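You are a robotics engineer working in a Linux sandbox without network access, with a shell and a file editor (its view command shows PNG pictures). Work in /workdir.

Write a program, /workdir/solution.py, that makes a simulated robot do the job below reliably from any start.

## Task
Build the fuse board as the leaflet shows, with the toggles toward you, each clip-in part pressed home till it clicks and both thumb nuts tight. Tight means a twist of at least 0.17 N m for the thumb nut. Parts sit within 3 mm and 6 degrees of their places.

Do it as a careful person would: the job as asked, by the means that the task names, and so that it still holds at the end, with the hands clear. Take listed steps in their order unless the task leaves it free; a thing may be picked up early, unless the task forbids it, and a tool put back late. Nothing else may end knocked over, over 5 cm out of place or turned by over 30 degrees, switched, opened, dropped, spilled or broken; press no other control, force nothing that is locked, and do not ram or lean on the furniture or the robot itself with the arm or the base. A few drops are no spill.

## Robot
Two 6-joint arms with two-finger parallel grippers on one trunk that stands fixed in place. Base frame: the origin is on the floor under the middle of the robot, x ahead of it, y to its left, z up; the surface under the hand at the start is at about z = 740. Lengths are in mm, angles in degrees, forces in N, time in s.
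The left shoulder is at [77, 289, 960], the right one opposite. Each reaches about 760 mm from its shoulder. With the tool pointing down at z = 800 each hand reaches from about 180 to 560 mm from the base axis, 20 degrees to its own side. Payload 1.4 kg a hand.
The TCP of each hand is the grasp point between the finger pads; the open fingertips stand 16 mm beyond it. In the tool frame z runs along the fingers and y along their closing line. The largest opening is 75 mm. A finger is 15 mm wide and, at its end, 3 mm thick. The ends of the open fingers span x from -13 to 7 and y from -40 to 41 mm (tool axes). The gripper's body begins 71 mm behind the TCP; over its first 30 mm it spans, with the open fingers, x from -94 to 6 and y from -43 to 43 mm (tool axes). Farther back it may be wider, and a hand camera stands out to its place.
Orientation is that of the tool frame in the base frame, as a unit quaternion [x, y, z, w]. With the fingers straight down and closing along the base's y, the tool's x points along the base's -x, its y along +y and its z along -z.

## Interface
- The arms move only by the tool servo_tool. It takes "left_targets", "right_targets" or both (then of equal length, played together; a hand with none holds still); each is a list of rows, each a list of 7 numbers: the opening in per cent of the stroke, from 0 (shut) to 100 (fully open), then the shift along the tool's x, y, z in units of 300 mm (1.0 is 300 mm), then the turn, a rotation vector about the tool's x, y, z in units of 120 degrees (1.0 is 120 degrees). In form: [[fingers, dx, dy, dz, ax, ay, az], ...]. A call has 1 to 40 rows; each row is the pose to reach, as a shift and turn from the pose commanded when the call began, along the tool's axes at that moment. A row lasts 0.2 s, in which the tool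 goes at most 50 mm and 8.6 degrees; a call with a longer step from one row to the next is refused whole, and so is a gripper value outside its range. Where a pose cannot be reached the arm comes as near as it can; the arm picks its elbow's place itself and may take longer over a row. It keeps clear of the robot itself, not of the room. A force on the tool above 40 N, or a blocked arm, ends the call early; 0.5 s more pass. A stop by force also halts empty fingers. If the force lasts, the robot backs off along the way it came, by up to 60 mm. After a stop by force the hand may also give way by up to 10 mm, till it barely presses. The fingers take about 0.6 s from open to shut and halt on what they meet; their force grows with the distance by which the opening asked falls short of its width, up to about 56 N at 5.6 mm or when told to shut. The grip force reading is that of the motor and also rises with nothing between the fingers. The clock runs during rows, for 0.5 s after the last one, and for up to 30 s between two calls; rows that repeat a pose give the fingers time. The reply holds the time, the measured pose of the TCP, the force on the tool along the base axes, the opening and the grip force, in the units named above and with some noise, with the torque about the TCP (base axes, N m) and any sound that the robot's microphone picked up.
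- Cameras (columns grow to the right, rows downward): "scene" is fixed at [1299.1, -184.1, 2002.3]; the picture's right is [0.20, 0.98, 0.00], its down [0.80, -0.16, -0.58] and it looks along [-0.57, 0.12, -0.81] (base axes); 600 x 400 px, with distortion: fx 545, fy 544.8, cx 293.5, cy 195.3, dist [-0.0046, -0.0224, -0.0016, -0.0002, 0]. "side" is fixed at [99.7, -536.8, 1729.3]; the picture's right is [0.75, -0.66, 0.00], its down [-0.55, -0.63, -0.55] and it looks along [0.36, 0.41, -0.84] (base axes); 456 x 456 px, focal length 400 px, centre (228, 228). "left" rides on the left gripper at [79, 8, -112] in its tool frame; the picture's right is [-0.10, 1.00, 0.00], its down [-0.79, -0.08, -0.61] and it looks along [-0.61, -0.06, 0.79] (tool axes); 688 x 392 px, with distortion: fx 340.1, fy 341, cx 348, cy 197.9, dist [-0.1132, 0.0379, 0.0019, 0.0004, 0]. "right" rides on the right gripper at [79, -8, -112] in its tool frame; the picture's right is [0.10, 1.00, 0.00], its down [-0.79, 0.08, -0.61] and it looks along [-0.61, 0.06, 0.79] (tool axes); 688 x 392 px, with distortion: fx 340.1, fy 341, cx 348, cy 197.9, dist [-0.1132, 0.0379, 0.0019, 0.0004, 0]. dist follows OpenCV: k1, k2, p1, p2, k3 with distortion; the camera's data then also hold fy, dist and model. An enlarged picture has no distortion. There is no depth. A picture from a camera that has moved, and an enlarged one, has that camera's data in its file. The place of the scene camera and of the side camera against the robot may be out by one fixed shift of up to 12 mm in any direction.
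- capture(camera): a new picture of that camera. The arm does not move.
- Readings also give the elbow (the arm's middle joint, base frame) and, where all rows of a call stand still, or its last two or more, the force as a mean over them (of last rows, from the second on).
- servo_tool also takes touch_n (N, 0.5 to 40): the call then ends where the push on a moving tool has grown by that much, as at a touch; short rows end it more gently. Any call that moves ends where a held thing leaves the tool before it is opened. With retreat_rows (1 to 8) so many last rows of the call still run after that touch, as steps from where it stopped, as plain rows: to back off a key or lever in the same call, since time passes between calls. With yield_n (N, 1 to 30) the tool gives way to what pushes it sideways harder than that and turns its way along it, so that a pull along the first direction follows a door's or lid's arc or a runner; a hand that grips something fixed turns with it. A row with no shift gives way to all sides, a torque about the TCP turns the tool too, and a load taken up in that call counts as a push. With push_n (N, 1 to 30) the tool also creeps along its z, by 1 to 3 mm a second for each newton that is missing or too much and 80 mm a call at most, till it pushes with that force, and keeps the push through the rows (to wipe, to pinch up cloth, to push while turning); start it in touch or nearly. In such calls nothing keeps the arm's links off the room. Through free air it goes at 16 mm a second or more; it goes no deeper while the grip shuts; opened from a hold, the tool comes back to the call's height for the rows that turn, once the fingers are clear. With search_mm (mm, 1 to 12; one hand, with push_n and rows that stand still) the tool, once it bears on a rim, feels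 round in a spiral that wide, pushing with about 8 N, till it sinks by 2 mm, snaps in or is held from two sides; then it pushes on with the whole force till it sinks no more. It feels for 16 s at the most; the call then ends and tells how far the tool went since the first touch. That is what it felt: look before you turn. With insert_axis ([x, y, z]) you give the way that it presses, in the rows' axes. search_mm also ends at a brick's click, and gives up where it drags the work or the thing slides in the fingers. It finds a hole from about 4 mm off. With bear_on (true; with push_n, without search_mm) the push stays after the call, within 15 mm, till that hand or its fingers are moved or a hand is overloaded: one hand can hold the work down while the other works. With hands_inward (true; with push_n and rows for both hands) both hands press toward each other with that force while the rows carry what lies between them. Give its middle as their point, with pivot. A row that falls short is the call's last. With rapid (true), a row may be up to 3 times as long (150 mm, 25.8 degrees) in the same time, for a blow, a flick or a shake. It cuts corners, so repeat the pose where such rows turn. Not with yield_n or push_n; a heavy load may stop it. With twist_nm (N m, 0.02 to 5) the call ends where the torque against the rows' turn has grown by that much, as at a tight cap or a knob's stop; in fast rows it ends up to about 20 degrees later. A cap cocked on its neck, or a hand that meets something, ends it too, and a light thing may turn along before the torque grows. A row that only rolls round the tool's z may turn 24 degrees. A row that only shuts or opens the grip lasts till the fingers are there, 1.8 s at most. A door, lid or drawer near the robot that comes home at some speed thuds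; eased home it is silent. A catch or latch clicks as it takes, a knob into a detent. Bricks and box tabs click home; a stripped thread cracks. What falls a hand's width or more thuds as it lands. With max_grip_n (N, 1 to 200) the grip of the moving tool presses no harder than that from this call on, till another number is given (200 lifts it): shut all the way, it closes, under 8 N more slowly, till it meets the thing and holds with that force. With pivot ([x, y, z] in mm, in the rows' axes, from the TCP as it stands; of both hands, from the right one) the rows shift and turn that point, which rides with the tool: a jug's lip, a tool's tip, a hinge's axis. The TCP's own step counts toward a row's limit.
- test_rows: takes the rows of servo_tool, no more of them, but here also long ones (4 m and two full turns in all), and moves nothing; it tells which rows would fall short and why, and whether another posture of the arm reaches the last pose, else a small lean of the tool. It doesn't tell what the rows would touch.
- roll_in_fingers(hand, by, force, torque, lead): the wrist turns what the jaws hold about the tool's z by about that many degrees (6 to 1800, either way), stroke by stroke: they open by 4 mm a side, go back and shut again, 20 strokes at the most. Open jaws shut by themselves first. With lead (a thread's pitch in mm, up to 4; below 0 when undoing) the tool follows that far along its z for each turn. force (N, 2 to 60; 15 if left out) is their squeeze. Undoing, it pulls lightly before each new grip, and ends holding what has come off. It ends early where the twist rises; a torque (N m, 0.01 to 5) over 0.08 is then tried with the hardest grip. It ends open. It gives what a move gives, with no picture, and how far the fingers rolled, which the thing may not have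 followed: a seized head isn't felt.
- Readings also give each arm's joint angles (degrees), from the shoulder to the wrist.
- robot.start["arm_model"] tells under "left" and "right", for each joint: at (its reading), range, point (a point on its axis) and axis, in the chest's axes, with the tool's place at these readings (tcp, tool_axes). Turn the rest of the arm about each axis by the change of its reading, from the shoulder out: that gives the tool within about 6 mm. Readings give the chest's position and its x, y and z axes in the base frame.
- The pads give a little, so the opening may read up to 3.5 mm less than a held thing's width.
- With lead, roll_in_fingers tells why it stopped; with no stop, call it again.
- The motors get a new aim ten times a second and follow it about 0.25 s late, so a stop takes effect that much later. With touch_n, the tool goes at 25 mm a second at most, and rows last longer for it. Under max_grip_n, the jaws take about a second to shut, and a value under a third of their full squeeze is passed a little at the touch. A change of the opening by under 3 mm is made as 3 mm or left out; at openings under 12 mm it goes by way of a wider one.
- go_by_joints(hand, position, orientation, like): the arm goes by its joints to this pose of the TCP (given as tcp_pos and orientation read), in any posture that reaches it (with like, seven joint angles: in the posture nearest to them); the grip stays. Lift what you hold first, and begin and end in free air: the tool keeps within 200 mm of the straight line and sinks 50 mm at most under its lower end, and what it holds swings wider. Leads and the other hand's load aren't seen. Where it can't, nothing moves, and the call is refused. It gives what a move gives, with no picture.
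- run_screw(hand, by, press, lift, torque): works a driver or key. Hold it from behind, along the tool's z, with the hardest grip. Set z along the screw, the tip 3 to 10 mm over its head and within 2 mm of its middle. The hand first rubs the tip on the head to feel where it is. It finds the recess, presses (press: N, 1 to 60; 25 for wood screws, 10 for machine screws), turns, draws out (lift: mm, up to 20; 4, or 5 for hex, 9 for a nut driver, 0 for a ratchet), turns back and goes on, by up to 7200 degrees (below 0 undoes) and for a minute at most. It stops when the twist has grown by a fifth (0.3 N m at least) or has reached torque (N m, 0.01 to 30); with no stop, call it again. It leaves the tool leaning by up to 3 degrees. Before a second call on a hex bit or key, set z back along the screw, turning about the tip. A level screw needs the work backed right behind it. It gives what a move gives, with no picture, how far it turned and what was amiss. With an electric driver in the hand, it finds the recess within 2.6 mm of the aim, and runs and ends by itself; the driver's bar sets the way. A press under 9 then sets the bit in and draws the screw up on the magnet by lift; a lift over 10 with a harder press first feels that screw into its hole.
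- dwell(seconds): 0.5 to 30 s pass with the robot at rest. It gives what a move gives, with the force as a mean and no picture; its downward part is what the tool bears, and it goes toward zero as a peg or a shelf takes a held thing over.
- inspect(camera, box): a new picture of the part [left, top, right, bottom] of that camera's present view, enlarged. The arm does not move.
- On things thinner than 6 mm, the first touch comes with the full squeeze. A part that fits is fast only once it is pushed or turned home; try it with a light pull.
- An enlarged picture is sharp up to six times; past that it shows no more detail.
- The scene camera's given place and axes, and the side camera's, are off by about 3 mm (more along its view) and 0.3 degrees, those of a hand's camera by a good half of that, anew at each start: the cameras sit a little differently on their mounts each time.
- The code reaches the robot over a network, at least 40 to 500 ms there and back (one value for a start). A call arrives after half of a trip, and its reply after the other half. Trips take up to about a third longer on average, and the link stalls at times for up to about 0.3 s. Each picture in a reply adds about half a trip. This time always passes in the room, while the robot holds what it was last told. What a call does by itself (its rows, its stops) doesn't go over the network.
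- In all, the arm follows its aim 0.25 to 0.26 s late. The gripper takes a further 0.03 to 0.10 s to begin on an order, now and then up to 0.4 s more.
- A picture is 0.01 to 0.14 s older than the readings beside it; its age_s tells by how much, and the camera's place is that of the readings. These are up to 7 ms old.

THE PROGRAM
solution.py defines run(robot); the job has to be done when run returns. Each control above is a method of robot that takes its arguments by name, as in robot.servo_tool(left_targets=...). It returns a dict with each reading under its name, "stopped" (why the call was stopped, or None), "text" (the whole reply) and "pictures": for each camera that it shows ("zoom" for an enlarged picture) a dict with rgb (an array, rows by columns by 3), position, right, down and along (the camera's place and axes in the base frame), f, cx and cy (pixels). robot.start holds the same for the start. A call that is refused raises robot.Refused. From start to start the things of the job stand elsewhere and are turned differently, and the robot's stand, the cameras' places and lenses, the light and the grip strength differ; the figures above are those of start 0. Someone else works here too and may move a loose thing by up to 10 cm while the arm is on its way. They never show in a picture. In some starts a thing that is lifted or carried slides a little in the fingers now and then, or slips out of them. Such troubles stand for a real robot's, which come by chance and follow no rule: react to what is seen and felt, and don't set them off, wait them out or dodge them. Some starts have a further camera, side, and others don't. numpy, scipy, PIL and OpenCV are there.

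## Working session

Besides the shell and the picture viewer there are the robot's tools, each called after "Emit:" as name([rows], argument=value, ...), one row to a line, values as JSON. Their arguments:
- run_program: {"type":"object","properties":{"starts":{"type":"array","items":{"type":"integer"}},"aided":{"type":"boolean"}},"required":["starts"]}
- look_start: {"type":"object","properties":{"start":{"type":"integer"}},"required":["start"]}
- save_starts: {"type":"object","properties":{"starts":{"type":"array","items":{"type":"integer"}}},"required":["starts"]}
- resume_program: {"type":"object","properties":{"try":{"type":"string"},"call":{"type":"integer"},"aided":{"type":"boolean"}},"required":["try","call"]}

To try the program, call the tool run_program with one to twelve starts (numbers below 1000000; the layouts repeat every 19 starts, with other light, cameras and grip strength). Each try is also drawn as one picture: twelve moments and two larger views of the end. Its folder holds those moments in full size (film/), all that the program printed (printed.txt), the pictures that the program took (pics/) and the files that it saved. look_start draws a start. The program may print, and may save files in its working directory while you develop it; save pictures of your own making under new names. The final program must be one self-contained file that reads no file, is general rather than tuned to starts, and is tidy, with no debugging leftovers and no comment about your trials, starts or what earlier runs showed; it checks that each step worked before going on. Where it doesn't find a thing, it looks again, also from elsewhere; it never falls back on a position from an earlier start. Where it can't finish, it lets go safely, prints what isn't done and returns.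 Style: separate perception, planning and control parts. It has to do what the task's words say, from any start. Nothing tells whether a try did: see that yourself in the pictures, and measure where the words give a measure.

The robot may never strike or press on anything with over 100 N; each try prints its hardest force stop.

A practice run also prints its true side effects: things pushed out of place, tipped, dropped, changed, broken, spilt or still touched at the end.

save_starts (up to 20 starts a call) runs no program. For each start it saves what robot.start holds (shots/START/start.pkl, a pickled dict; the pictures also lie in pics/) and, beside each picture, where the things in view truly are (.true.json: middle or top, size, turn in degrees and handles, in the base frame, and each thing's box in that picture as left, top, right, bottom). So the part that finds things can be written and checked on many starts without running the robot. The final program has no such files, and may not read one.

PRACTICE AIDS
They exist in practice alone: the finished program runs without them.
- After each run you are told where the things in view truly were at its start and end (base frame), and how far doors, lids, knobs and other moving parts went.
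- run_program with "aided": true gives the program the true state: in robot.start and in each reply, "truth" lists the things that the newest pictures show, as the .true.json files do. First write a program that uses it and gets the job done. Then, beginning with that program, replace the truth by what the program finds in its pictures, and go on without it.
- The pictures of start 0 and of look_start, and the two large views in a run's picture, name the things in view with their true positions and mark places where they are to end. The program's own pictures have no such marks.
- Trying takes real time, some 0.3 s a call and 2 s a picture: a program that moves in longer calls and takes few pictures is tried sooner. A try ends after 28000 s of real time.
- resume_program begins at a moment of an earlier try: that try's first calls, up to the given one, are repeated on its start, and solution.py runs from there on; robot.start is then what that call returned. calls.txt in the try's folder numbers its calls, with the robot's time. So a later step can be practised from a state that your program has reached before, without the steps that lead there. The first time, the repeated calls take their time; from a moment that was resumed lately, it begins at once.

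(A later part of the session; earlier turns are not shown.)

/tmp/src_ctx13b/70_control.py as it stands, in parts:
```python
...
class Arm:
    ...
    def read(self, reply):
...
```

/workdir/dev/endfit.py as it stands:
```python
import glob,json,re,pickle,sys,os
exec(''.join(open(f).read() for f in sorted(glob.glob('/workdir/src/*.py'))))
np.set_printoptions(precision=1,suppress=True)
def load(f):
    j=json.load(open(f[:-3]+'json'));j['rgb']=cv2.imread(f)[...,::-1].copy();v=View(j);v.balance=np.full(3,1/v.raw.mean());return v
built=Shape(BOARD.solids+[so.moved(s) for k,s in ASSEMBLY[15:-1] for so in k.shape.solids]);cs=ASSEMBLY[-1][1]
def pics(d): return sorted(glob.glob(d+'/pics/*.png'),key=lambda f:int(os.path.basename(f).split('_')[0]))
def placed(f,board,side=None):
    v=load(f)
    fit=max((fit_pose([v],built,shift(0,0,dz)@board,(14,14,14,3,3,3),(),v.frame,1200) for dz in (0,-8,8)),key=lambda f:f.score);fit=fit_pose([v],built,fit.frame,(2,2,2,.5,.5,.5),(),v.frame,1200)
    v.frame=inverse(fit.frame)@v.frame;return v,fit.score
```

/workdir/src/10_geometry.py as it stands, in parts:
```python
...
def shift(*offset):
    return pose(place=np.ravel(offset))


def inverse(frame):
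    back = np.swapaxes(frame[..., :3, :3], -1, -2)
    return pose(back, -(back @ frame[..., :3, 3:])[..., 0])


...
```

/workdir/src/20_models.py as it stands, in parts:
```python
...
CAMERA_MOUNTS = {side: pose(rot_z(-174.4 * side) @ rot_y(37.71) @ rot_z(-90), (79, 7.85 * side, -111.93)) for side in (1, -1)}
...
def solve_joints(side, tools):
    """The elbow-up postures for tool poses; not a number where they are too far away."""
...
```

View /tmp/m.jpg

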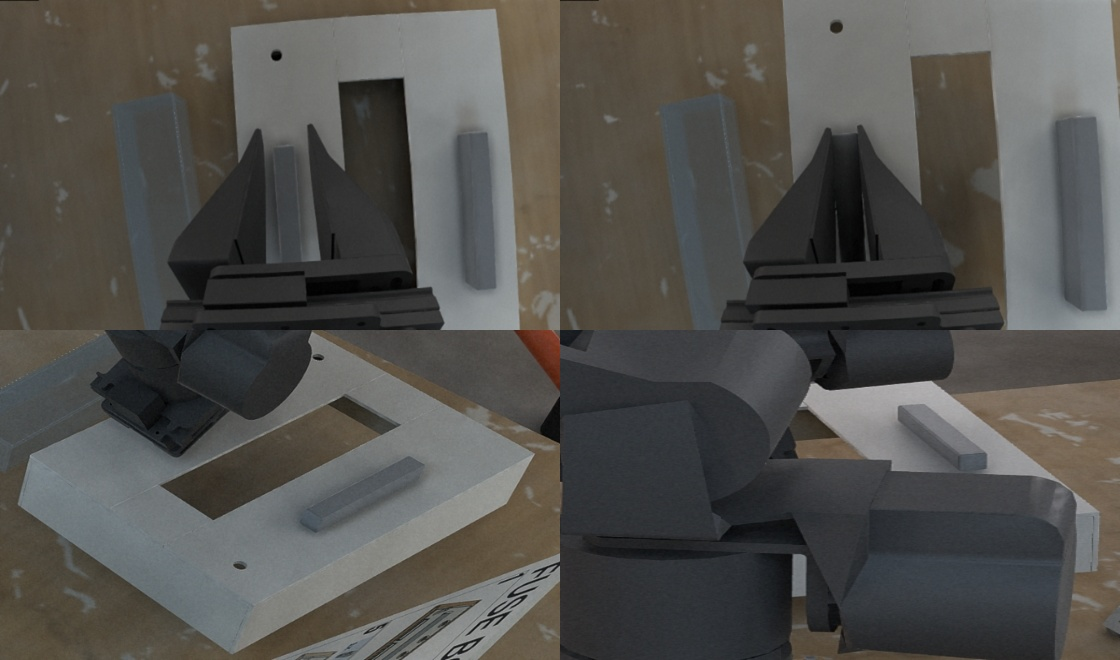

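```bash
cd /workdir && python3 - <<'E'
exec(open('/workdir/dev/endfit.py').read())
for f in('1055_left','1069_left'):
    v=load('runs/063_start252/pics/%s.png'%f);t=v.frame@inverse(CAMERA_MOUNTS[1]);print(f,t[:3,3],t[:3,2].round(2),solve_joints(1,t))
    for d in(.2,.5,1,2): print('  ',d,solve_joints(1,shift(-d,0,0)@t))
E
sed -n 56,70p src/20_models.py; grep -n "solve_joints" src/*.py | cut -c1-150; tail -60 runs/063_start242/calls.txt | awk '{printf "%s:%s ",$1,substr($4,1,4)}'; ls runs/063_start242/pics/*.png | xargs -n1 basename | sort -n | tail -22 | tr '\n' ' '
```

```text
1055_left [605.  377.5 847.1] [ 0.1  0.7 -0.8] [  6.8  78.5  23.8  77.8 130.6 -92.2]
   0.2 [  6.8  78.3  24.3  77.6 130.6 -92.2]
   0.5 [  6.8  77.9  25.   77.3 130.6 -92.2]
   1 [  6.8  77.4  26.   76.7 130.6 -92.2]
   2 [  6.8  76.5  27.9  75.8 130.6 -92.1]
1069_left [608.6 381.3 845.8] [ 0.1  0.6 -0.8] [  6.3   nan   nan   nan 130.1 -92.5]
   0.2 [  6.3   nan   nan   nan 130.1 -92.5]
   0.5 [  6.3  82.1  16.5  81.  130.1 -92.5]
   1 [  6.3  80.7  19.4  79.5 130.1 -92.5]
   2 [  6.3  79.   22.8  77.8 130.1 -92.5]
    up = wrist[..., 2] - LINKS[3][2] * np.cos(pitch)
    upper, lower = norm(LINKS[1]), norm(LINKS[2])
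    cosine = (out ** 2 + up ** 2 - upper ** 2 - lower ** 2) / (2 * upper * lower)
    bend = np.arccos(np.where(np.abs(cosine) <= 1, cosine, np.nan))
    shoulder = np.degrees(np.arctan2(out, up) - np.arctan2(lower * np.sin(bend), upper + lower * np.cos(bend)))
    elbow = np.degrees(bend + np.arctan2(-LINKS[2][0], LINKS[2][2]))
    return np.stack([-side * azimuth, shoulder, elbow, np.degrees(pitch) - shoulder - elbow,
                     90 - side * swing, -side * roll], -1)


def joint_axes(side, frames):
    return np.stack([frames[..., index, :3, axis] for index, axis in enumerate(JOINT_AXES)], -2) * joint_signs(side)[:, None]


def levers(side, frames, point):
src/20_models.py:46:def solve_joints(side, tools):
src/40_calibration.py:22:        reached = tool_pose(side, solve_joints(side, ahead) + self.offsets)[:3, 3]
src/40_calibration.py:40:        return solve_joints(self.side, inverse(self.base) @ tools)
src/70_control.py:49:        self.home = solve_joints(self.side, pose(pointing_down(28 * self.side), (280, 420 * self.side, 985)))
src/70_control.py:105:            self.motors = solve_joints(self.side, view.frame @ inverse(CAMERA_MOUNTS[self.side]))
src/70_control.py:118:        self.aim, self.aim_known = solve_joints(self.side, tool), True
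1031:serv 1032:capt 1033:serv 1034:serv 1035:capt 1036:serv 1037:capt 1038:serv 1039:serv 1040:capt 1041:serv 1042:serv 1043:capt 1044:insp 1045:serv 1046:capt 1047:serv 1048:capt 1049:insp 1050:insp 1051:insp 1052:insp 1053:serv 1054:capt 1055:serv 1056:serv 1057:capt 1058:serv 1059:capt 1060:serv 1061:serv 1062:capt 1063:serv 1064:serv 1065:serv 1066:capt 1067:serv 1068:capt 1069:serv 1070:capt 1071:serv 1072:capt 1073:serv 1074:capt 1075:serv 1076:capt 1077:serv 1078:serv 1079:capt 1080:serv 1081:capt 1082:serv 1083:capt 1084:serv 1085:serv 1086:serv 1087:go_b 1088:go_b 1089:go_b 1090:serv 1106_left.png 1109_right.png 1110_zoom.png 1112_right.png 1114_right.png 1115_zoom.png 1116_zoom.png 1117_zoom.png 1118_zoom.png 1120_right.png 1123_right.png 1125_right.png 1128_right.png 1133_left.png 1135_left.png 1137_left.png 1139_left.png 1141_left.png 1143_left.png 1146_left.png 1148_left.png 1150_left.png 
```

```bash
cd /workdir; wc -l src/*.py; cat src/70_control.py
```

```text
   239 src/10_geometry.py
   329 src/20_models.py
   217 src/30_vision.py
    92 src/40_calibration.py
   255 src/50_survey.py
   162 src/55_fallen.py
   528 src/60_planning.py
   243 src/70_control.py
    44 src/75_eyes.py
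   296 src/80_job.py
   290 src/90_hands.py
   203 src/95_run.py
  2898 total


# ======================================================================================
# Control: one arm
# ======================================================================================

ROW_TIME = .2
AIM_LIMITS = JOINT_LIMITS + [.3, -.3] - np.outer(np.arange(6) == 2, (6, 0))
FAST, STEADY, SLOW = 200, 90, 25        # mm per second
MOST_LEAD = 122                         # a command farther than this from the tool makes the robot stop as blocked


class Friction:
    """How far each joint's aim must lead for it to move: a band whose middle and half width are learnt."""

    def __init__(self):
        self.band = np.array([[0, .3], [-.3, .31], [-.2, .39], [0, 1.2], [0, 1], [0, .78]])
        self.doubt = np.tile(np.eye(2) * .04, (6, 1, 1))
        self.widening = np.zeros(6)

    def bear(self, torques):
        """The shoulder's and the elbow's bands widen with their loads."""
        self.widening[1:3] = .125 * np.abs(torques[1:3])

    def lead(self, ways):
        return self.band[:, 0] + ways * (self.band[:, 1] + self.widening)

    def drift(self, middle, width=0):
        self.doubt[:, 0, 0] += np.square(middle)
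        self.doubt[:, 1, 1] += np.square(width)

    def learn(self, joint, way, lead, noise):
        row = np.array([1, way])
        gain = self.doubt[joint] @ row / (row @ self.doubt[joint] @ row + noise ** 2)
        self.band[joint] += gain * np.clip(lead - self.lead(way)[joint], -1.5, 1.5)
        self.doubt[joint] -= np.outer(gain, row @ self.doubt[joint])


class Arm:
    """An arm with soft, sticky joints. 'Joints' are true angles, 'motors' their readings, 'aim' their command."""

    def __init__(self, robot, name, calibration):
        self.robot, self.name, self.side, self.calibration = robot, name, SIDES[name], calibration
        self.friction = Friction()
        self.motors, self.slack, self.clicks = None, np.zeros(6), 0
        self.read(robot.start)
        self.aim, self.aim_known = self.motors.copy(), False
        self.opening, self.squeeze, self.push = STROKE, 200, np.zeros(6)
        self.home = solve_joints(self.side, pose(pointing_down(28 * self.side), (280, 420 * self.side, 985)))
        self.keep_out, self.failures = [], []                       # the other arm's room, and tool poses at which moves have failed
        self.held, self.hold, self.held_width = None, None, 0       # a part, the tool's pose in its frame, and the opening
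        self.mishaps = 0                                            # since the part was gripped

    def read(self, reply):
        motors = np.array(reply[f'{self.name}_joint angles'], float)[[0, 1, 3, 4, 5, 6]]
        frames = arm_frames(self.side, motors)
        slopes = np.radians(levers(self.side, frames, frames[6, :3, 3]))
        motors += slopes @ np.linalg.solve(slopes.T @ slopes + 9 * np.eye(3), reply[f'{self.name}_tcp_pos'] - frames[6, :3, 3])
        if self.motors is not None:
            self.slack = np.clip(self.slack + (motors - self.motors) / np.maximum(GEAR_PLAY, .1), -1, 1)
        self.motors, self.reply, self.width = motors, reply, reply[f'{self.name}_width']
        sounds = ' '.join(re.findall('heard: (.*)', reply.get('text', '')))
        self.clicks += sounds.count('snap') - sounds.count('pop')       # a clip pops when it comes undone

    @property
    def model(self):
        return self.calibration.models[self.side]

    @property
    def joints(self):
        return self.model.joints(self.motors, self.slack)

    @property
    def tool(self):
        return self.model.tool(self.joints)

    @property
    def camera(self):
        return self.tool @ self.model.mount

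    @property
    def torque(self):
        """How hard the tool is kept from turning clockwise about the vertical, in N m."""
        return self.reply[f'{self.name}_wrist_torque'][2]

    def body(self):
        return self.model.body(self.joints, self.width)

    def burden(self, joints):
        """The change of aim that bears the held part's weight."""
        if not self.held:
            return np.zeros(6)
        middle = apply(self.model.tool(joints) @ inverse(self.hold), self.held.kind.shape.middle)
        return self.lean(self.held.kind.weight * Z, middle, joints)

    def posture(self, tool):
        joints = self.model.solve(tool)
        if self.model.margins(joints).min() <= -LIMIT_LEEWAY:
            raise Trouble(f'the {self.name} hand cannot reach a pose')
        return joints

    def sighted(self, view, fresh=True):
        """Give a picture of the hand's camera its true pose. A fresh picture's own readings are the newest."""
        if fresh:
            self.motors = solve_joints(self.side, view.frame @ inverse(CAMERA_MOUNTS[self.side]))
        view.frame = self.camera
        view.blockers[:1] = [(hand_in_view(round(self.width + (2 if self.held else 0))), self.tool)]

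    def anchor(self):
        """Take the strain out of the arm and make its command known again, by naming the pose where it stands."""
        tool, self.push = tool_pose(self.side, self.motors), np.zeros(6)
        try:
            self.read(self.robot.go_by_joints(hand=self.name, position=tool[:3, 3].tolist(),
                                              orientation=Rotation.from_matrix(tool[:3, :3]).as_quat().tolist(),
                                              like=np.insert(self.motors, 2, 0).tolist()))
        except self.robot.Refused:
            return
        self.aim, self.aim_known = solve_joints(self.side, tool), True

    def send(self, aims, openings=None, **options):
        """Play a list of aims as rows."""
        openings = np.broadcast_to(self.opening if openings is None else openings, len(aims))
        rows, last = [], self.aim
        for aim, opening in zip(np.clip(aims, *AIM_LIMITS.T), openings):
            step = untwist(inverse(tool_pose(self.side, last)) @ tool_pose(self.side, aim))
            count = int(max(norm(step[:3]) / 46, norm(step[3:]) / 8)) + 1
            rows += [(between, opening) for between in np.linspace(last, aim, count + 1)[1:]]
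            last = aim
        while rows:
            tools = inverse(tool_pose(self.side, self.aim)) @ tool_pose(self.side, [aim for aim, _ in rows[:40]])
            steps = untwist(tools)
            count = np.argmax(np.r_[norm(steps[:, 3:]) > 115, True] | np.r_[norm(steps[:, :3]) > 290, True])
            batch, rows = rows[:count], rows[count:]
            targets = np.c_[[opening / STROKE * 100 for _, opening in batch], steps[:count, :3] / 300, steps[:count, 3:] / 120]
            try:
                self.read(self.robot.servo_tool(**{f'{self.name}_targets': targets.tolist()}, **options))
            except self.robot.Refused as refusal:
                self.aim_known = False
                raise Trouble(str(refusal)) from None
            self.aim, self.opening = batch[-1]
            if self.reply['stopped'] or 'out of reach' in self.reply['text']:
                self.aim, self.aim_known, self.push = self.motors.copy(), False, np.zeros(6)
                if self.held and 'left the tool' in self.reply['text']:
                    raise self.loss()
                raise Trouble(self.reply['stopped'] or f'the {self.name} arm fell short')

    def loss(self):
        """Give up the held part as lost."""
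        part, self.held = self.held, None
        part.frame = self.tool @ inverse(self.hold)
        return Lost(part, 'has slipped from the fingers')

    def aims_along(self, path, speed):
        """Aims that carry the joints through some postures, and the way that each joint goes last."""
        path = np.vstack([self.joints, *path])
        self.friction.bear(weight_torques(self.side, path[-1]))
        dense = np.vstack([path[:1]] + [np.linspace(a, b, int(np.abs(b - a).max() / 3) + 2)[1:] for a, b in zip(path, path[1:])])
        tools = tool_pose(self.side, dense)
        steps = untwist(inverse(tools[:-1]) @ tools[1:])
        lengths = np.r_[0, np.cumsum(np.max([norm(steps[:, :3]), 5.5 * norm(steps[:, 3:]), 5 * np.abs(np.diff(dense, axis=0)).max(1)], 0))]
        count = int(lengths[-1] / speed / ROW_TIME) + 1
        pace = np.r_[.6, np.ones(count), (.6, .3, .12) if speed > SLOW else ()]
        marks = np.cumsum(pace) / pace.sum() * lengths[-1]
        goals = np.transpose([np.interp(marks, lengths, column) for column in dense.T])
        aims, ways, farthest, run = [], np.zeros(6), path[0].copy(), np.zeros(6)
        resting = np.clip(self.aim - self.push - self.motors - self.burden(path[0]), self.friction.lead(-.7), self.friction.lead(.7))
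        for goal in goals:
            moves = ((goal - farthest) * ways > 0) | (np.abs(goal - farthest) > .1)
            turned = np.where(moves, np.sign(goal - farthest), ways)
            run = np.where(turned == ways, run, 0) + np.abs(goal - farthest) * moves
            ways, farthest = turned, np.where(moves, goal, farthest)
            lead = self.friction.lead(ways) + self.burden(goal) - self.model.excess(goal, ways)
            still = self.motors + self.burden(goal) + resting
            if not aims:
                aims.append(np.where(ways != 0, path[0] + lead, still))
            aims.append(np.where(ways != 0, farthest + lead, still))
        return aims + aims[-1:], ways * (run > .5)

    def follow(self, path, speed=FAST, opening=None, free=True, push=None, **options):
        """Go through some postures, with a push if given; in free air, learn from where the joints come to rest."""
        before, push = self.motors, np.zeros(6) if push is None else push
        aims, ways = self.aims_along(path, speed)
        pushes, self.push = np.linspace(self.push, push, len(aims) - 1), push
        self.send(aims + pushes[np.r_[:len(pushes), -1]], opening, **options)
        travel = min(np.abs(self.motors - before).max(), 40)
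        self.friction.drift(.04 + .004 * travel, .02 + .002 * travel)
        self.slack = np.where(ways != 0, ways, self.slack)
        leads = self.aim - self.motors - self.burden(self.joints)
        for joint in np.nonzero(ways * free)[0]:
            self.friction.learn(joint, ways[joint], leads[joint], .06 if speed <= SLOW else .15)

    def line(self, tool, start=None):
        """Postures along the straight way to a tool pose."""
        start = self.tool if start is None else start
        step = untwist(inverse(start) @ tool)
        count = int(max(norm(step[:3]) / 20, norm(step[3:]) / 8)) + 1
        return [self.posture(start @ twist(step * share)) for share in np.arange(1, count + 1) / count]

    def move(self, tool, speed=STEADY, **options):
        self.follow(self.line(tool), speed, **options)

    def settle(self, tool, run_up, tolerance, tries=4):
        """Come to rest at a pose exactly. Joints at rest jump when they start, so each try takes a run-up."""
        goal = self.posture(tool)
        back = np.nan_to_num(self.model.solve(shift(run_up) @ tool) - goal)
        back = np.where(back < 0, -1, 1) * np.maximum(np.abs(back), .8)
        start = goal + back
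        for _ in range(tries):
            if norm(untwist(inverse(tool) @ self.tool).reshape(2, 3)).max() < tolerance:
                break
            self.follow([start], STEADY, free=False)
            start += np.sign(back) * np.clip(np.sign(back) * (goal + back - self.joints), 0, .6)
            self.follow([goal], SLOW)

    def grip(self, opening, squeeze=None):
        """Move the fingers alone."""
        options = {} if squeeze in (None, self.squeeze) else {'max_grip_n': squeeze}
        self.squeeze = squeeze or self.squeeze
        self.send([self.aim] * 4, opening, **options)

    def lean(self, force, point, joints=None):
        """The change of aim that makes the tool push with a force at a point."""
        frames = self.model.frames(self.joints if joints is None else joints)
        return np.degrees(levers(self.side, frames, point) @ force / JOINT_STIFFNESS)

    def press(self, point, aside, clicks):
        """Press down at a point ever harder till there are more than so many clicks, and ease off again."""
        start = self.motors
        try:
            for force in (8, 13, 17, 21, 25, 29, 33):
                push = self.lean(aside - force * Z, point)
                aim = start + push + self.friction.lead(np.clip(push, -1, 1))
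                if self.clicks > clicks or norm((tool_pose(self.side, aim) - tool_pose(self.side, start))[:3, 3]) > MOST_LEAD:
                    break
                self.send(np.linspace(self.aim, aim, 4)[[1, 2, 3, 3]])
            for force in (22, 26, 30):
                if self.clicks <= clicks and force > self.reply[f'{self.name}_ft_force'][2] - 2:
                    self.send([self.aim] * 12, push_n=force)
        except Lost:
            raise
        except Trouble:
            pass
        self.anchor()
```

```bash
cd /workdir; cat src/20_models.py | head -260
```

```text
# ======================================================================================
# Models: the robot's arms and hands
# ======================================================================================

TABLE = 740
SIDES = {'left': 1, 'right': -1}
JOINT_LIMITS = np.array([[-148, 173], [-88, 118], [24, 175], [-88, 88], [2, 178], [-118, 118]], float)
JOINT_AXES = (2, 1, 1, 1, 0, 2)
JOINT_STIFFNESS = np.array([80, 80, 80, 10, 10, 10]) * 1000       # N mm per radian
LINKS = ((20, 0, 0), (0, 0, 264), (-60, 0, 245), (0, 0, 74), (0, 0, 35.3), (44, 0, 131))
LINK_MASSES = ((1, (0, 0, 150), 1.5), (2, (-50, 0, 130), 1.2), (3, (0, 0, 40), .5), (6, (-35, 0, -110), 1))
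STROKE = 75
FINGERTIP = 16
FINGER_SECTIONS = ((16, -6.5, 3), (0, -20, 5.5), (-20, -37, 10), (-40, -57, 18), (-54, -94, 24), (-62, -94, 25))
CAMERA_MOUNTS = {side: pose(rot_z(-174.4 * side) @ rot_y(37.71) @ rot_z(-90), (79, 7.85 * side, -111.93)) for side in (1, -1)}

(WOOD, WHITE, DARK, STEEL, BRASS, SLATE, GREY, CLEAR, RED, BLUE, GREEN, ORANGE, PURPLE, YELLOW) = range(14)
# Each paint's red, green and blue, and how much its brightness, saturation and hue vary.
PALETTE, PAINT_SPREADS = np.split(np.array([
    (1.1, .92, .7, .22, .07, .035), (1.46, 1.4, 1.3, .22, .07, .035), (.26, .26, .26, .27, .08, .05),
    (.81, .83, .8, .25, .07, .045), (.89, .64, .26, .3, .17, .06), (.67, .68, .68, .13, .05, .035),
    (1.06, 1.03, 1, .15, .05, .035), (1.02, .98, .92, .1, .05, .035), (1.09, .33, .3, .3, .32, .1),
    (.36, .6, 1.04, .22, .22, .08), (.44, .9, .53, .22, .26, .09), (1.63, .76, .33, .22, .3, .11),
    (.75, .51, .96, .2, .18, .08), (1.79, 1.37, .35, .22, .42, .07)], np.float32), 2, 1)


def joint_signs(side):
    return np.array([-side, 1, 1, 1, -side, -side])


def arm_frames(side, joints):
    """The frames of the six joints and of the tool, for one posture or an array of them."""
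    angles = (np.asarray(joints) - [0, 0, 0, 0, 90, 0]) * joint_signs(side)
    frames = [pose(rot_z(angles[..., 0]), (60, 300 * side, 960))]
    for index in range(1, 6):
        frames.append(frames[-1] @ pose(turn_about(JOINT_AXES[index], angles[..., index]), LINKS[index - 1]))
    return np.stack(frames + [frames[-1] @ shift(LINKS[5])], -3)


def tool_pose(side, joints):
    return arm_frames(side, joints)[..., 6, :, :]


def solve_joints(side, tools):
    """The elbow-up postures for tool poses; not a number where they are too far away."""
    turn = tools[..., :3, :3]
    wrist = tools[..., :3, 3] - turn @ np.add(LINKS[4], LINKS[5]) - [60, 300 * side, 960]
    azimuth = np.degrees(np.arctan2(wrist[..., 1], wrist[..., 0]))
    local = rot_z(-azimuth) @ turn
    swing = np.degrees(np.arcsin(np.clip(-local[..., 1, 2], -1, 1)))
    pitch = np.arctan2(local[..., 0, 2], local[..., 2, 2]) % (2 * np.pi)
    roll = np.degrees(np.arctan2(local[..., 1, 0], local[..., 1, 1]))
    out = norm(wrist[..., :2]) - LINKS[0][0] - LINKS[3][2] * np.sin(pitch)
    up = wrist[..., 2] - LINKS[3][2] * np.cos(pitch)
    upper, lower = norm(LINKS[1]), norm(LINKS[2])
    cosine = (out ** 2 + up ** 2 - upper ** 2 - lower ** 2) / (2 * upper * lower)
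    bend = np.arccos(np.where(np.abs(cosine) <= 1, cosine, np.nan))
    shoulder = np.degrees(np.arctan2(out, up) - np.arctan2(lower * np.sin(bend), upper + lower * np.cos(bend)))
    elbow = np.degrees(bend + np.arctan2(-LINKS[2][0], LINKS[2][2]))
    return np.stack([-side * azimuth, shoulder, elbow, np.degrees(pitch) - shoulder - elbow,
                     90 - side * swing, -side * roll], -1)


def joint_axes(side, frames):
    return np.stack([frames[..., index, :3, axis] for index, axis in enumerate(JOINT_AXES)], -2) * joint_signs(side)[:, None]


def levers(side, frames, point):
    """The shift of a point that rides with the tool, per radian of each joint."""
    return np.cross(joint_axes(side, frames), point[..., None, :] - frames[..., :6, :3, 3])


def weight_torques(side, joints):
    """Roughly how hard the arm's own weight pulls on each joint, in N m."""
    frames = arm_frames(side, joints)
    return sum(-.00981 * mass * levers(side, frames, (frames[..., link, :3, :] @ (*middle, 1)))[..., 2] * (np.arange(6) <= link)
               for link, middle, mass in LINK_MASSES)


def pointing_down(yaw=0, lean=0, swing=0):
    """A tool orientation whose camera looks toward the yaw, with the fingers leaning that way and sideways."""
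    return rot_z(yaw) @ rot_y(180 - np.asarray(lean)) @ rot_x(swing)


def finger_solids(side, opening, grow=0):
    rings = [[(x, side * (opening / 2 + y), z + grow) for x, y in (
        (back - grow, -grow), (6 + grow, -grow), (6 + grow, thickness + grow), (back - grow, thickness + grow))]
        for z, back, thickness in FINGER_SECTIONS]
    return [Solid(DARK, first, second) for first, second in zip(rings, rings[1:])]


PALM = [box(DARK, (-94, 8), 46, (-92, -62)), disc(DARK, -44, 0, 31, (-190, -92), 8),
        box(DARK, (-20, 76), 20, (-128, -116))]
CAMERA_BODY = box(DARK, (70, 98), 21, (-133, -104))
HAND_EDGES = np.vstack([PALM[0].corners, CAMERA_BODY.corners])


@functools.cache
def hand_shape(opening):
    return Shape(finger_solids(1, opening) + finger_solids(-1, opening) + PALM + [CAMERA_BODY])


@functools.cache
def hand_in_view(opening):
    """What of its own hand a camera sees, slightly enlarged."""
    return Shape(finger_solids(1, opening, 1) + finger_solids(-1, opening, 1) + [box(DARK, (-94, 14), 62, (-92, -58))])


def hand_skin():
    """Points on the shut hand, the side to which each opens, and the extra room that each needs."""
    finger = np.vstack([s.skin(spacing) for s, spacing in zip(finger_solids(1, 0), (4.5, 8, 14, 22, 28))])
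    body = Shape(PALM + [CAMERA_BODY]).skin(28)
    points = np.vstack([finger, finger * [1, -1, 1], body])
    sides = np.repeat([1, -1, 0], [len(finger), len(finger), len(body)])
    return points, sides, np.clip(-points[:, 2] * .08, 0, 7)


HAND_POINTS, HAND_SIDES, HAND_ROOM = hand_skin()


def hand_points(tools, openings):
    local = HAND_POINTS + np.multiply.outer(np.multiply.outer(openings, HAND_SIDES / 2), Y)
    return apply(tools, local)


LINK_SHAPES = [(index, Shape([solid])) for index, solid in (
    (0, box(DARK, (-50, 70), 50, (-70, 55))), (1, box(DARK, 40, 42, (50, 300))),
    (2, box(DARK, (-95, 30), 40, (-30, 100))), (2, box(DARK, (-95, -25), 38, (100, 275))),
    (3, box(DARK, 38, 45, (-35, 45))), (3, box(DARK, (-100, 38), 34, (42, 106))))]
LINK_POINTS = [(index, shape.skin(40)) for index, shape in LINK_SHAPES[1:]]
TRUNK = Shape([box(DARK, (-200, 172), 455, (700, 890)), box(DARK, (-100, 60), 50, (890, 1700))])


# ======================================================================================
# Models: the board and its parts. The board's x runs to the robot's right and its y away
# from the robot; a part's origin is the middle of its underside as it sits on the board.
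# ======================================================================================

STUDS = ((-112, -64), (112, 64))
GROMMET_HOLES = ((-60, 68), (0, 68), (60, 68))
SOCKETS = {BLUE: (-46, -72), GREEN: (50, -72)}
PLATE, RAIL_SEAT, HOOD_TOP, STUD_TOP = 17, 18.55, 67, 76.5
THREAD_LENGTH, THREAD_PITCH, TIGHT = 6.5, 1, .17         # mm, mm and N m


def board_shape():
    solids = [box(WOOD, 152, 108, (0, 12)), box(WHITE, 135, 94.8, (12, PLATE)), box(STEEL, 108.3, 17.5, (22.25, 24.55))]
    solids += walls(WHITE, 0, 0, 131, 91, 2, (PLATE, 22.7))
    solids += [box(WHITE, (s * 101.3, s * 108.8), 16, (PLATE, 30.5)) for s in (-1, 1)]
    solids += [disc(STEEL, s * 143.1, t * 99.1, 4.5, (12, 12.6), 12) for s in (-1, 1) for t in (-1, 1)]
    for paint, place in SOCKETS.items():
        solids += walls(paint, *place, 43.55, 10.5, 2.8, (PLATE, 20.75))
    for place in STUDS:
        solids += [disc(WHITE, *place, 8.1, (PLATE, 62.3)), disc(WHITE, *place, 8.1, (62.3, 63.7), top_radius=6.8),
                   disc(STEEL, *place, 2.9, (62.3, STUD_TOP), 12)]
    for place in GROMMET_HOLES:
        solids += collar(WHITE, *place, [(10.7, PLATE), (14.9, PLATE), (14.9, 22.75), (11.9, 22.75), (10.7, 20.8)])
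        solids += [disc(DARK, *place, 11, (PLATE, PLATE + .1))]
    return Shape(solids)


BOARD = board_shape()
BOARD_HULL = Shape([box(WOOD, 152, 108, (0, 12)), box(WHITE, 135, 95, (12, 18)), box(STEEL, 108, 17.5, (PLATE, 24.5)),
                    box(WHITE, 75, (53, 83), (PLATE, 22.8)), box(WHITE, (-95, 99), (-90, -56), (PLATE, 21)),
                    *walls(WHITE, 0, 0, 131, 91, 2, (PLATE, 22.7))]
                   + [box(WHITE, (s * 101.3, s * 108.8), 16, (PLATE, 30.5)) for s in (-1, 1)]
                   + [disc(WHITE, *place, 8.7, (PLATE, STUD_TOP), 8) for place in STUDS])


def rail_feet(paint, half_width, half_length, taper):
    def outline(side, half, inner, z):
        return [(-half, side * inner, z), (half, side * inner, z), (half, side * half_length, z), (-half, side * half_length, z)]

    levels = ((half_width - taper, 20.2, 0), (half_width - .6 * taper, 17.8, 2.4), (half_width, 17.8, 6))
    return [Solid(paint, outline(side, *low), outline(side, *high)) for side in (-1, 1) for low, high in zip(levels, levels[1:])]


@dataclass(frozen=True)
class Faces:
    """Two parallel faces to grip: their centre, the way across, their distance and their half sizes."""
    centre: tuple
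    across: np.ndarray
    width: float
    along: np.ndarray
    half: tuple


@dataclass(eq=False)
class Kind:
    """A sort of part: its telling paint, how it looks, what room it takes, where it can be held,
    how it may be put down, its weight in N, the turns that leave it the same, and how hard it may be squeezed."""
    name: str
    key: int
    shape: Shape
    hull: Shape
    faces: list
    rests: list
    weight: float
    twins: tuple = (0,)
    squeeze: float = 200

    def __post_init__(self):
        self.twins = pose(rot_z(self.twins))
        self.skin = self.hull.skin(max(6, self.hull.radius / 8))
        self.key_points = np.vstack([solid.skin(max(2, self.hull.radius / 20)) for solid in self.shape.solids if solid.paint == self.key])
        self.round, self.large = len(self.twins) > 2, self.hull.radius > 80
        self.rests = [self.resting(turn) for turn in self.rests]
        self.ups = self.stable_ups()

    def stable_ups(self):
        """For each way in which the part can lie on a level top, the direction in its frame that then points up."""
        facets = np.unique(ConvexHull(self.shape.corners).equations.round(4), axis=0)
        ups, heights = -facets[:, :3], -facets[:, :3] @ (self.skin.mean(0) + self.shape.middle) / 2 - facets[:, 3]
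        stable = np.all(heights[:, None] * (ups @ ups.T) < heights + .05, 1) & (ups[:, 2] > (-.1 if self.large else -2))
        if self.round:
            ups = np.c_[norm(ups[:, :2]), 0 * heights, ups[:, 2]]
        found = []
        for up in ups[stable][np.argsort(heights[stable])]:
            if all(angle_between(other @ self.twins[:, :3, :3], up).min() > 15 for other in found):
                found.append(up)
        return np.array(found)

    def resting(self, turn):
        """The pose with this turn whose lowest point is at zero, with its middle over the origin."""
        middle = turn @ self.shape.middle
        return pose(turn, (-middle[0], -middle[1], -(self.shape.corners @ turn[2]).min()))

    def settled(self, frame):
        """The pose nearest to a given one in which the part lies on the table."""
        ups = (self.ups @ self.twins[:, :3, :3]).reshape(-1, 3) @ frame[:3, :3].T
        up = ups[ups[:, 2].argmax()]
        return shift(*apply(frame, self.shape.middle)[:2], TABLE) @ self.resting(upending(up) @ frame[:3, :3])


UPRIGHT = np.eye(3)
ON_FLANK = [rot_y(90), rot_y(-90)]
ALL_ROUND = range(0, 360, 15)


def module(name, paint, poles):
    half = 8.9 * poles
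    body = [box(WHITE, half, 42, (6, 43.7)), box(WHITE, half, 22.5, (43.7, 65.5))]
    solids = body + rail_feet(WHITE, half, 42, 1.5) + [
        box(paint, half - 1, (-20.5, -.8), (65.5, 65.7)),
        prism(paint, [(-17, 65.5), (-6.2, 65.5), (-14, 72.8), (-17.9, 71.3)], 0, 3 - half, half - 3)]
    for side, x in itertools.product((-1, 1), (0,) if poles == 1 else (-9, 9)):
        solids += [disc(DARK, x, side * 33, 3.6, (43.7, 43.8), 14), disc(STEEL, x, side * 33, 2.7, (43.7, 43.9), 14),
                   box(DARK, (x - 4, x + 4), (side * 42, side * 42.1), (17.6, 27.9))]
    hull = [box(WHITE, half, (s * 17.8, s * 42), (0, 6)) for s in (-1, 1)] + body
    hull += [box(paint, half - 3, (-18, -6), (65.5, 73))]
    faces = [Faces((0, 0, 54.6), Y, 45, X, (half, 10.9)), Faces((0, 0, 48), X, 2 * half, Y, (22.5, 17.5)),
             Faces((0, 0, 25), X, 2 * half, Y, (42, 18.5))]
    faces += [Faces((0, s * 32, 21.85), Z, 43.7, X, (half - 1, 9.5)) for s in (-1, 1)]
    return Kind(name, paint, Shape(solids), Shape(hull), faces, [UPRIGHT, *ON_FLANK], poles)


def end_stop():
    body = box(SLATE, 4.9, 24, (6, 36))
```

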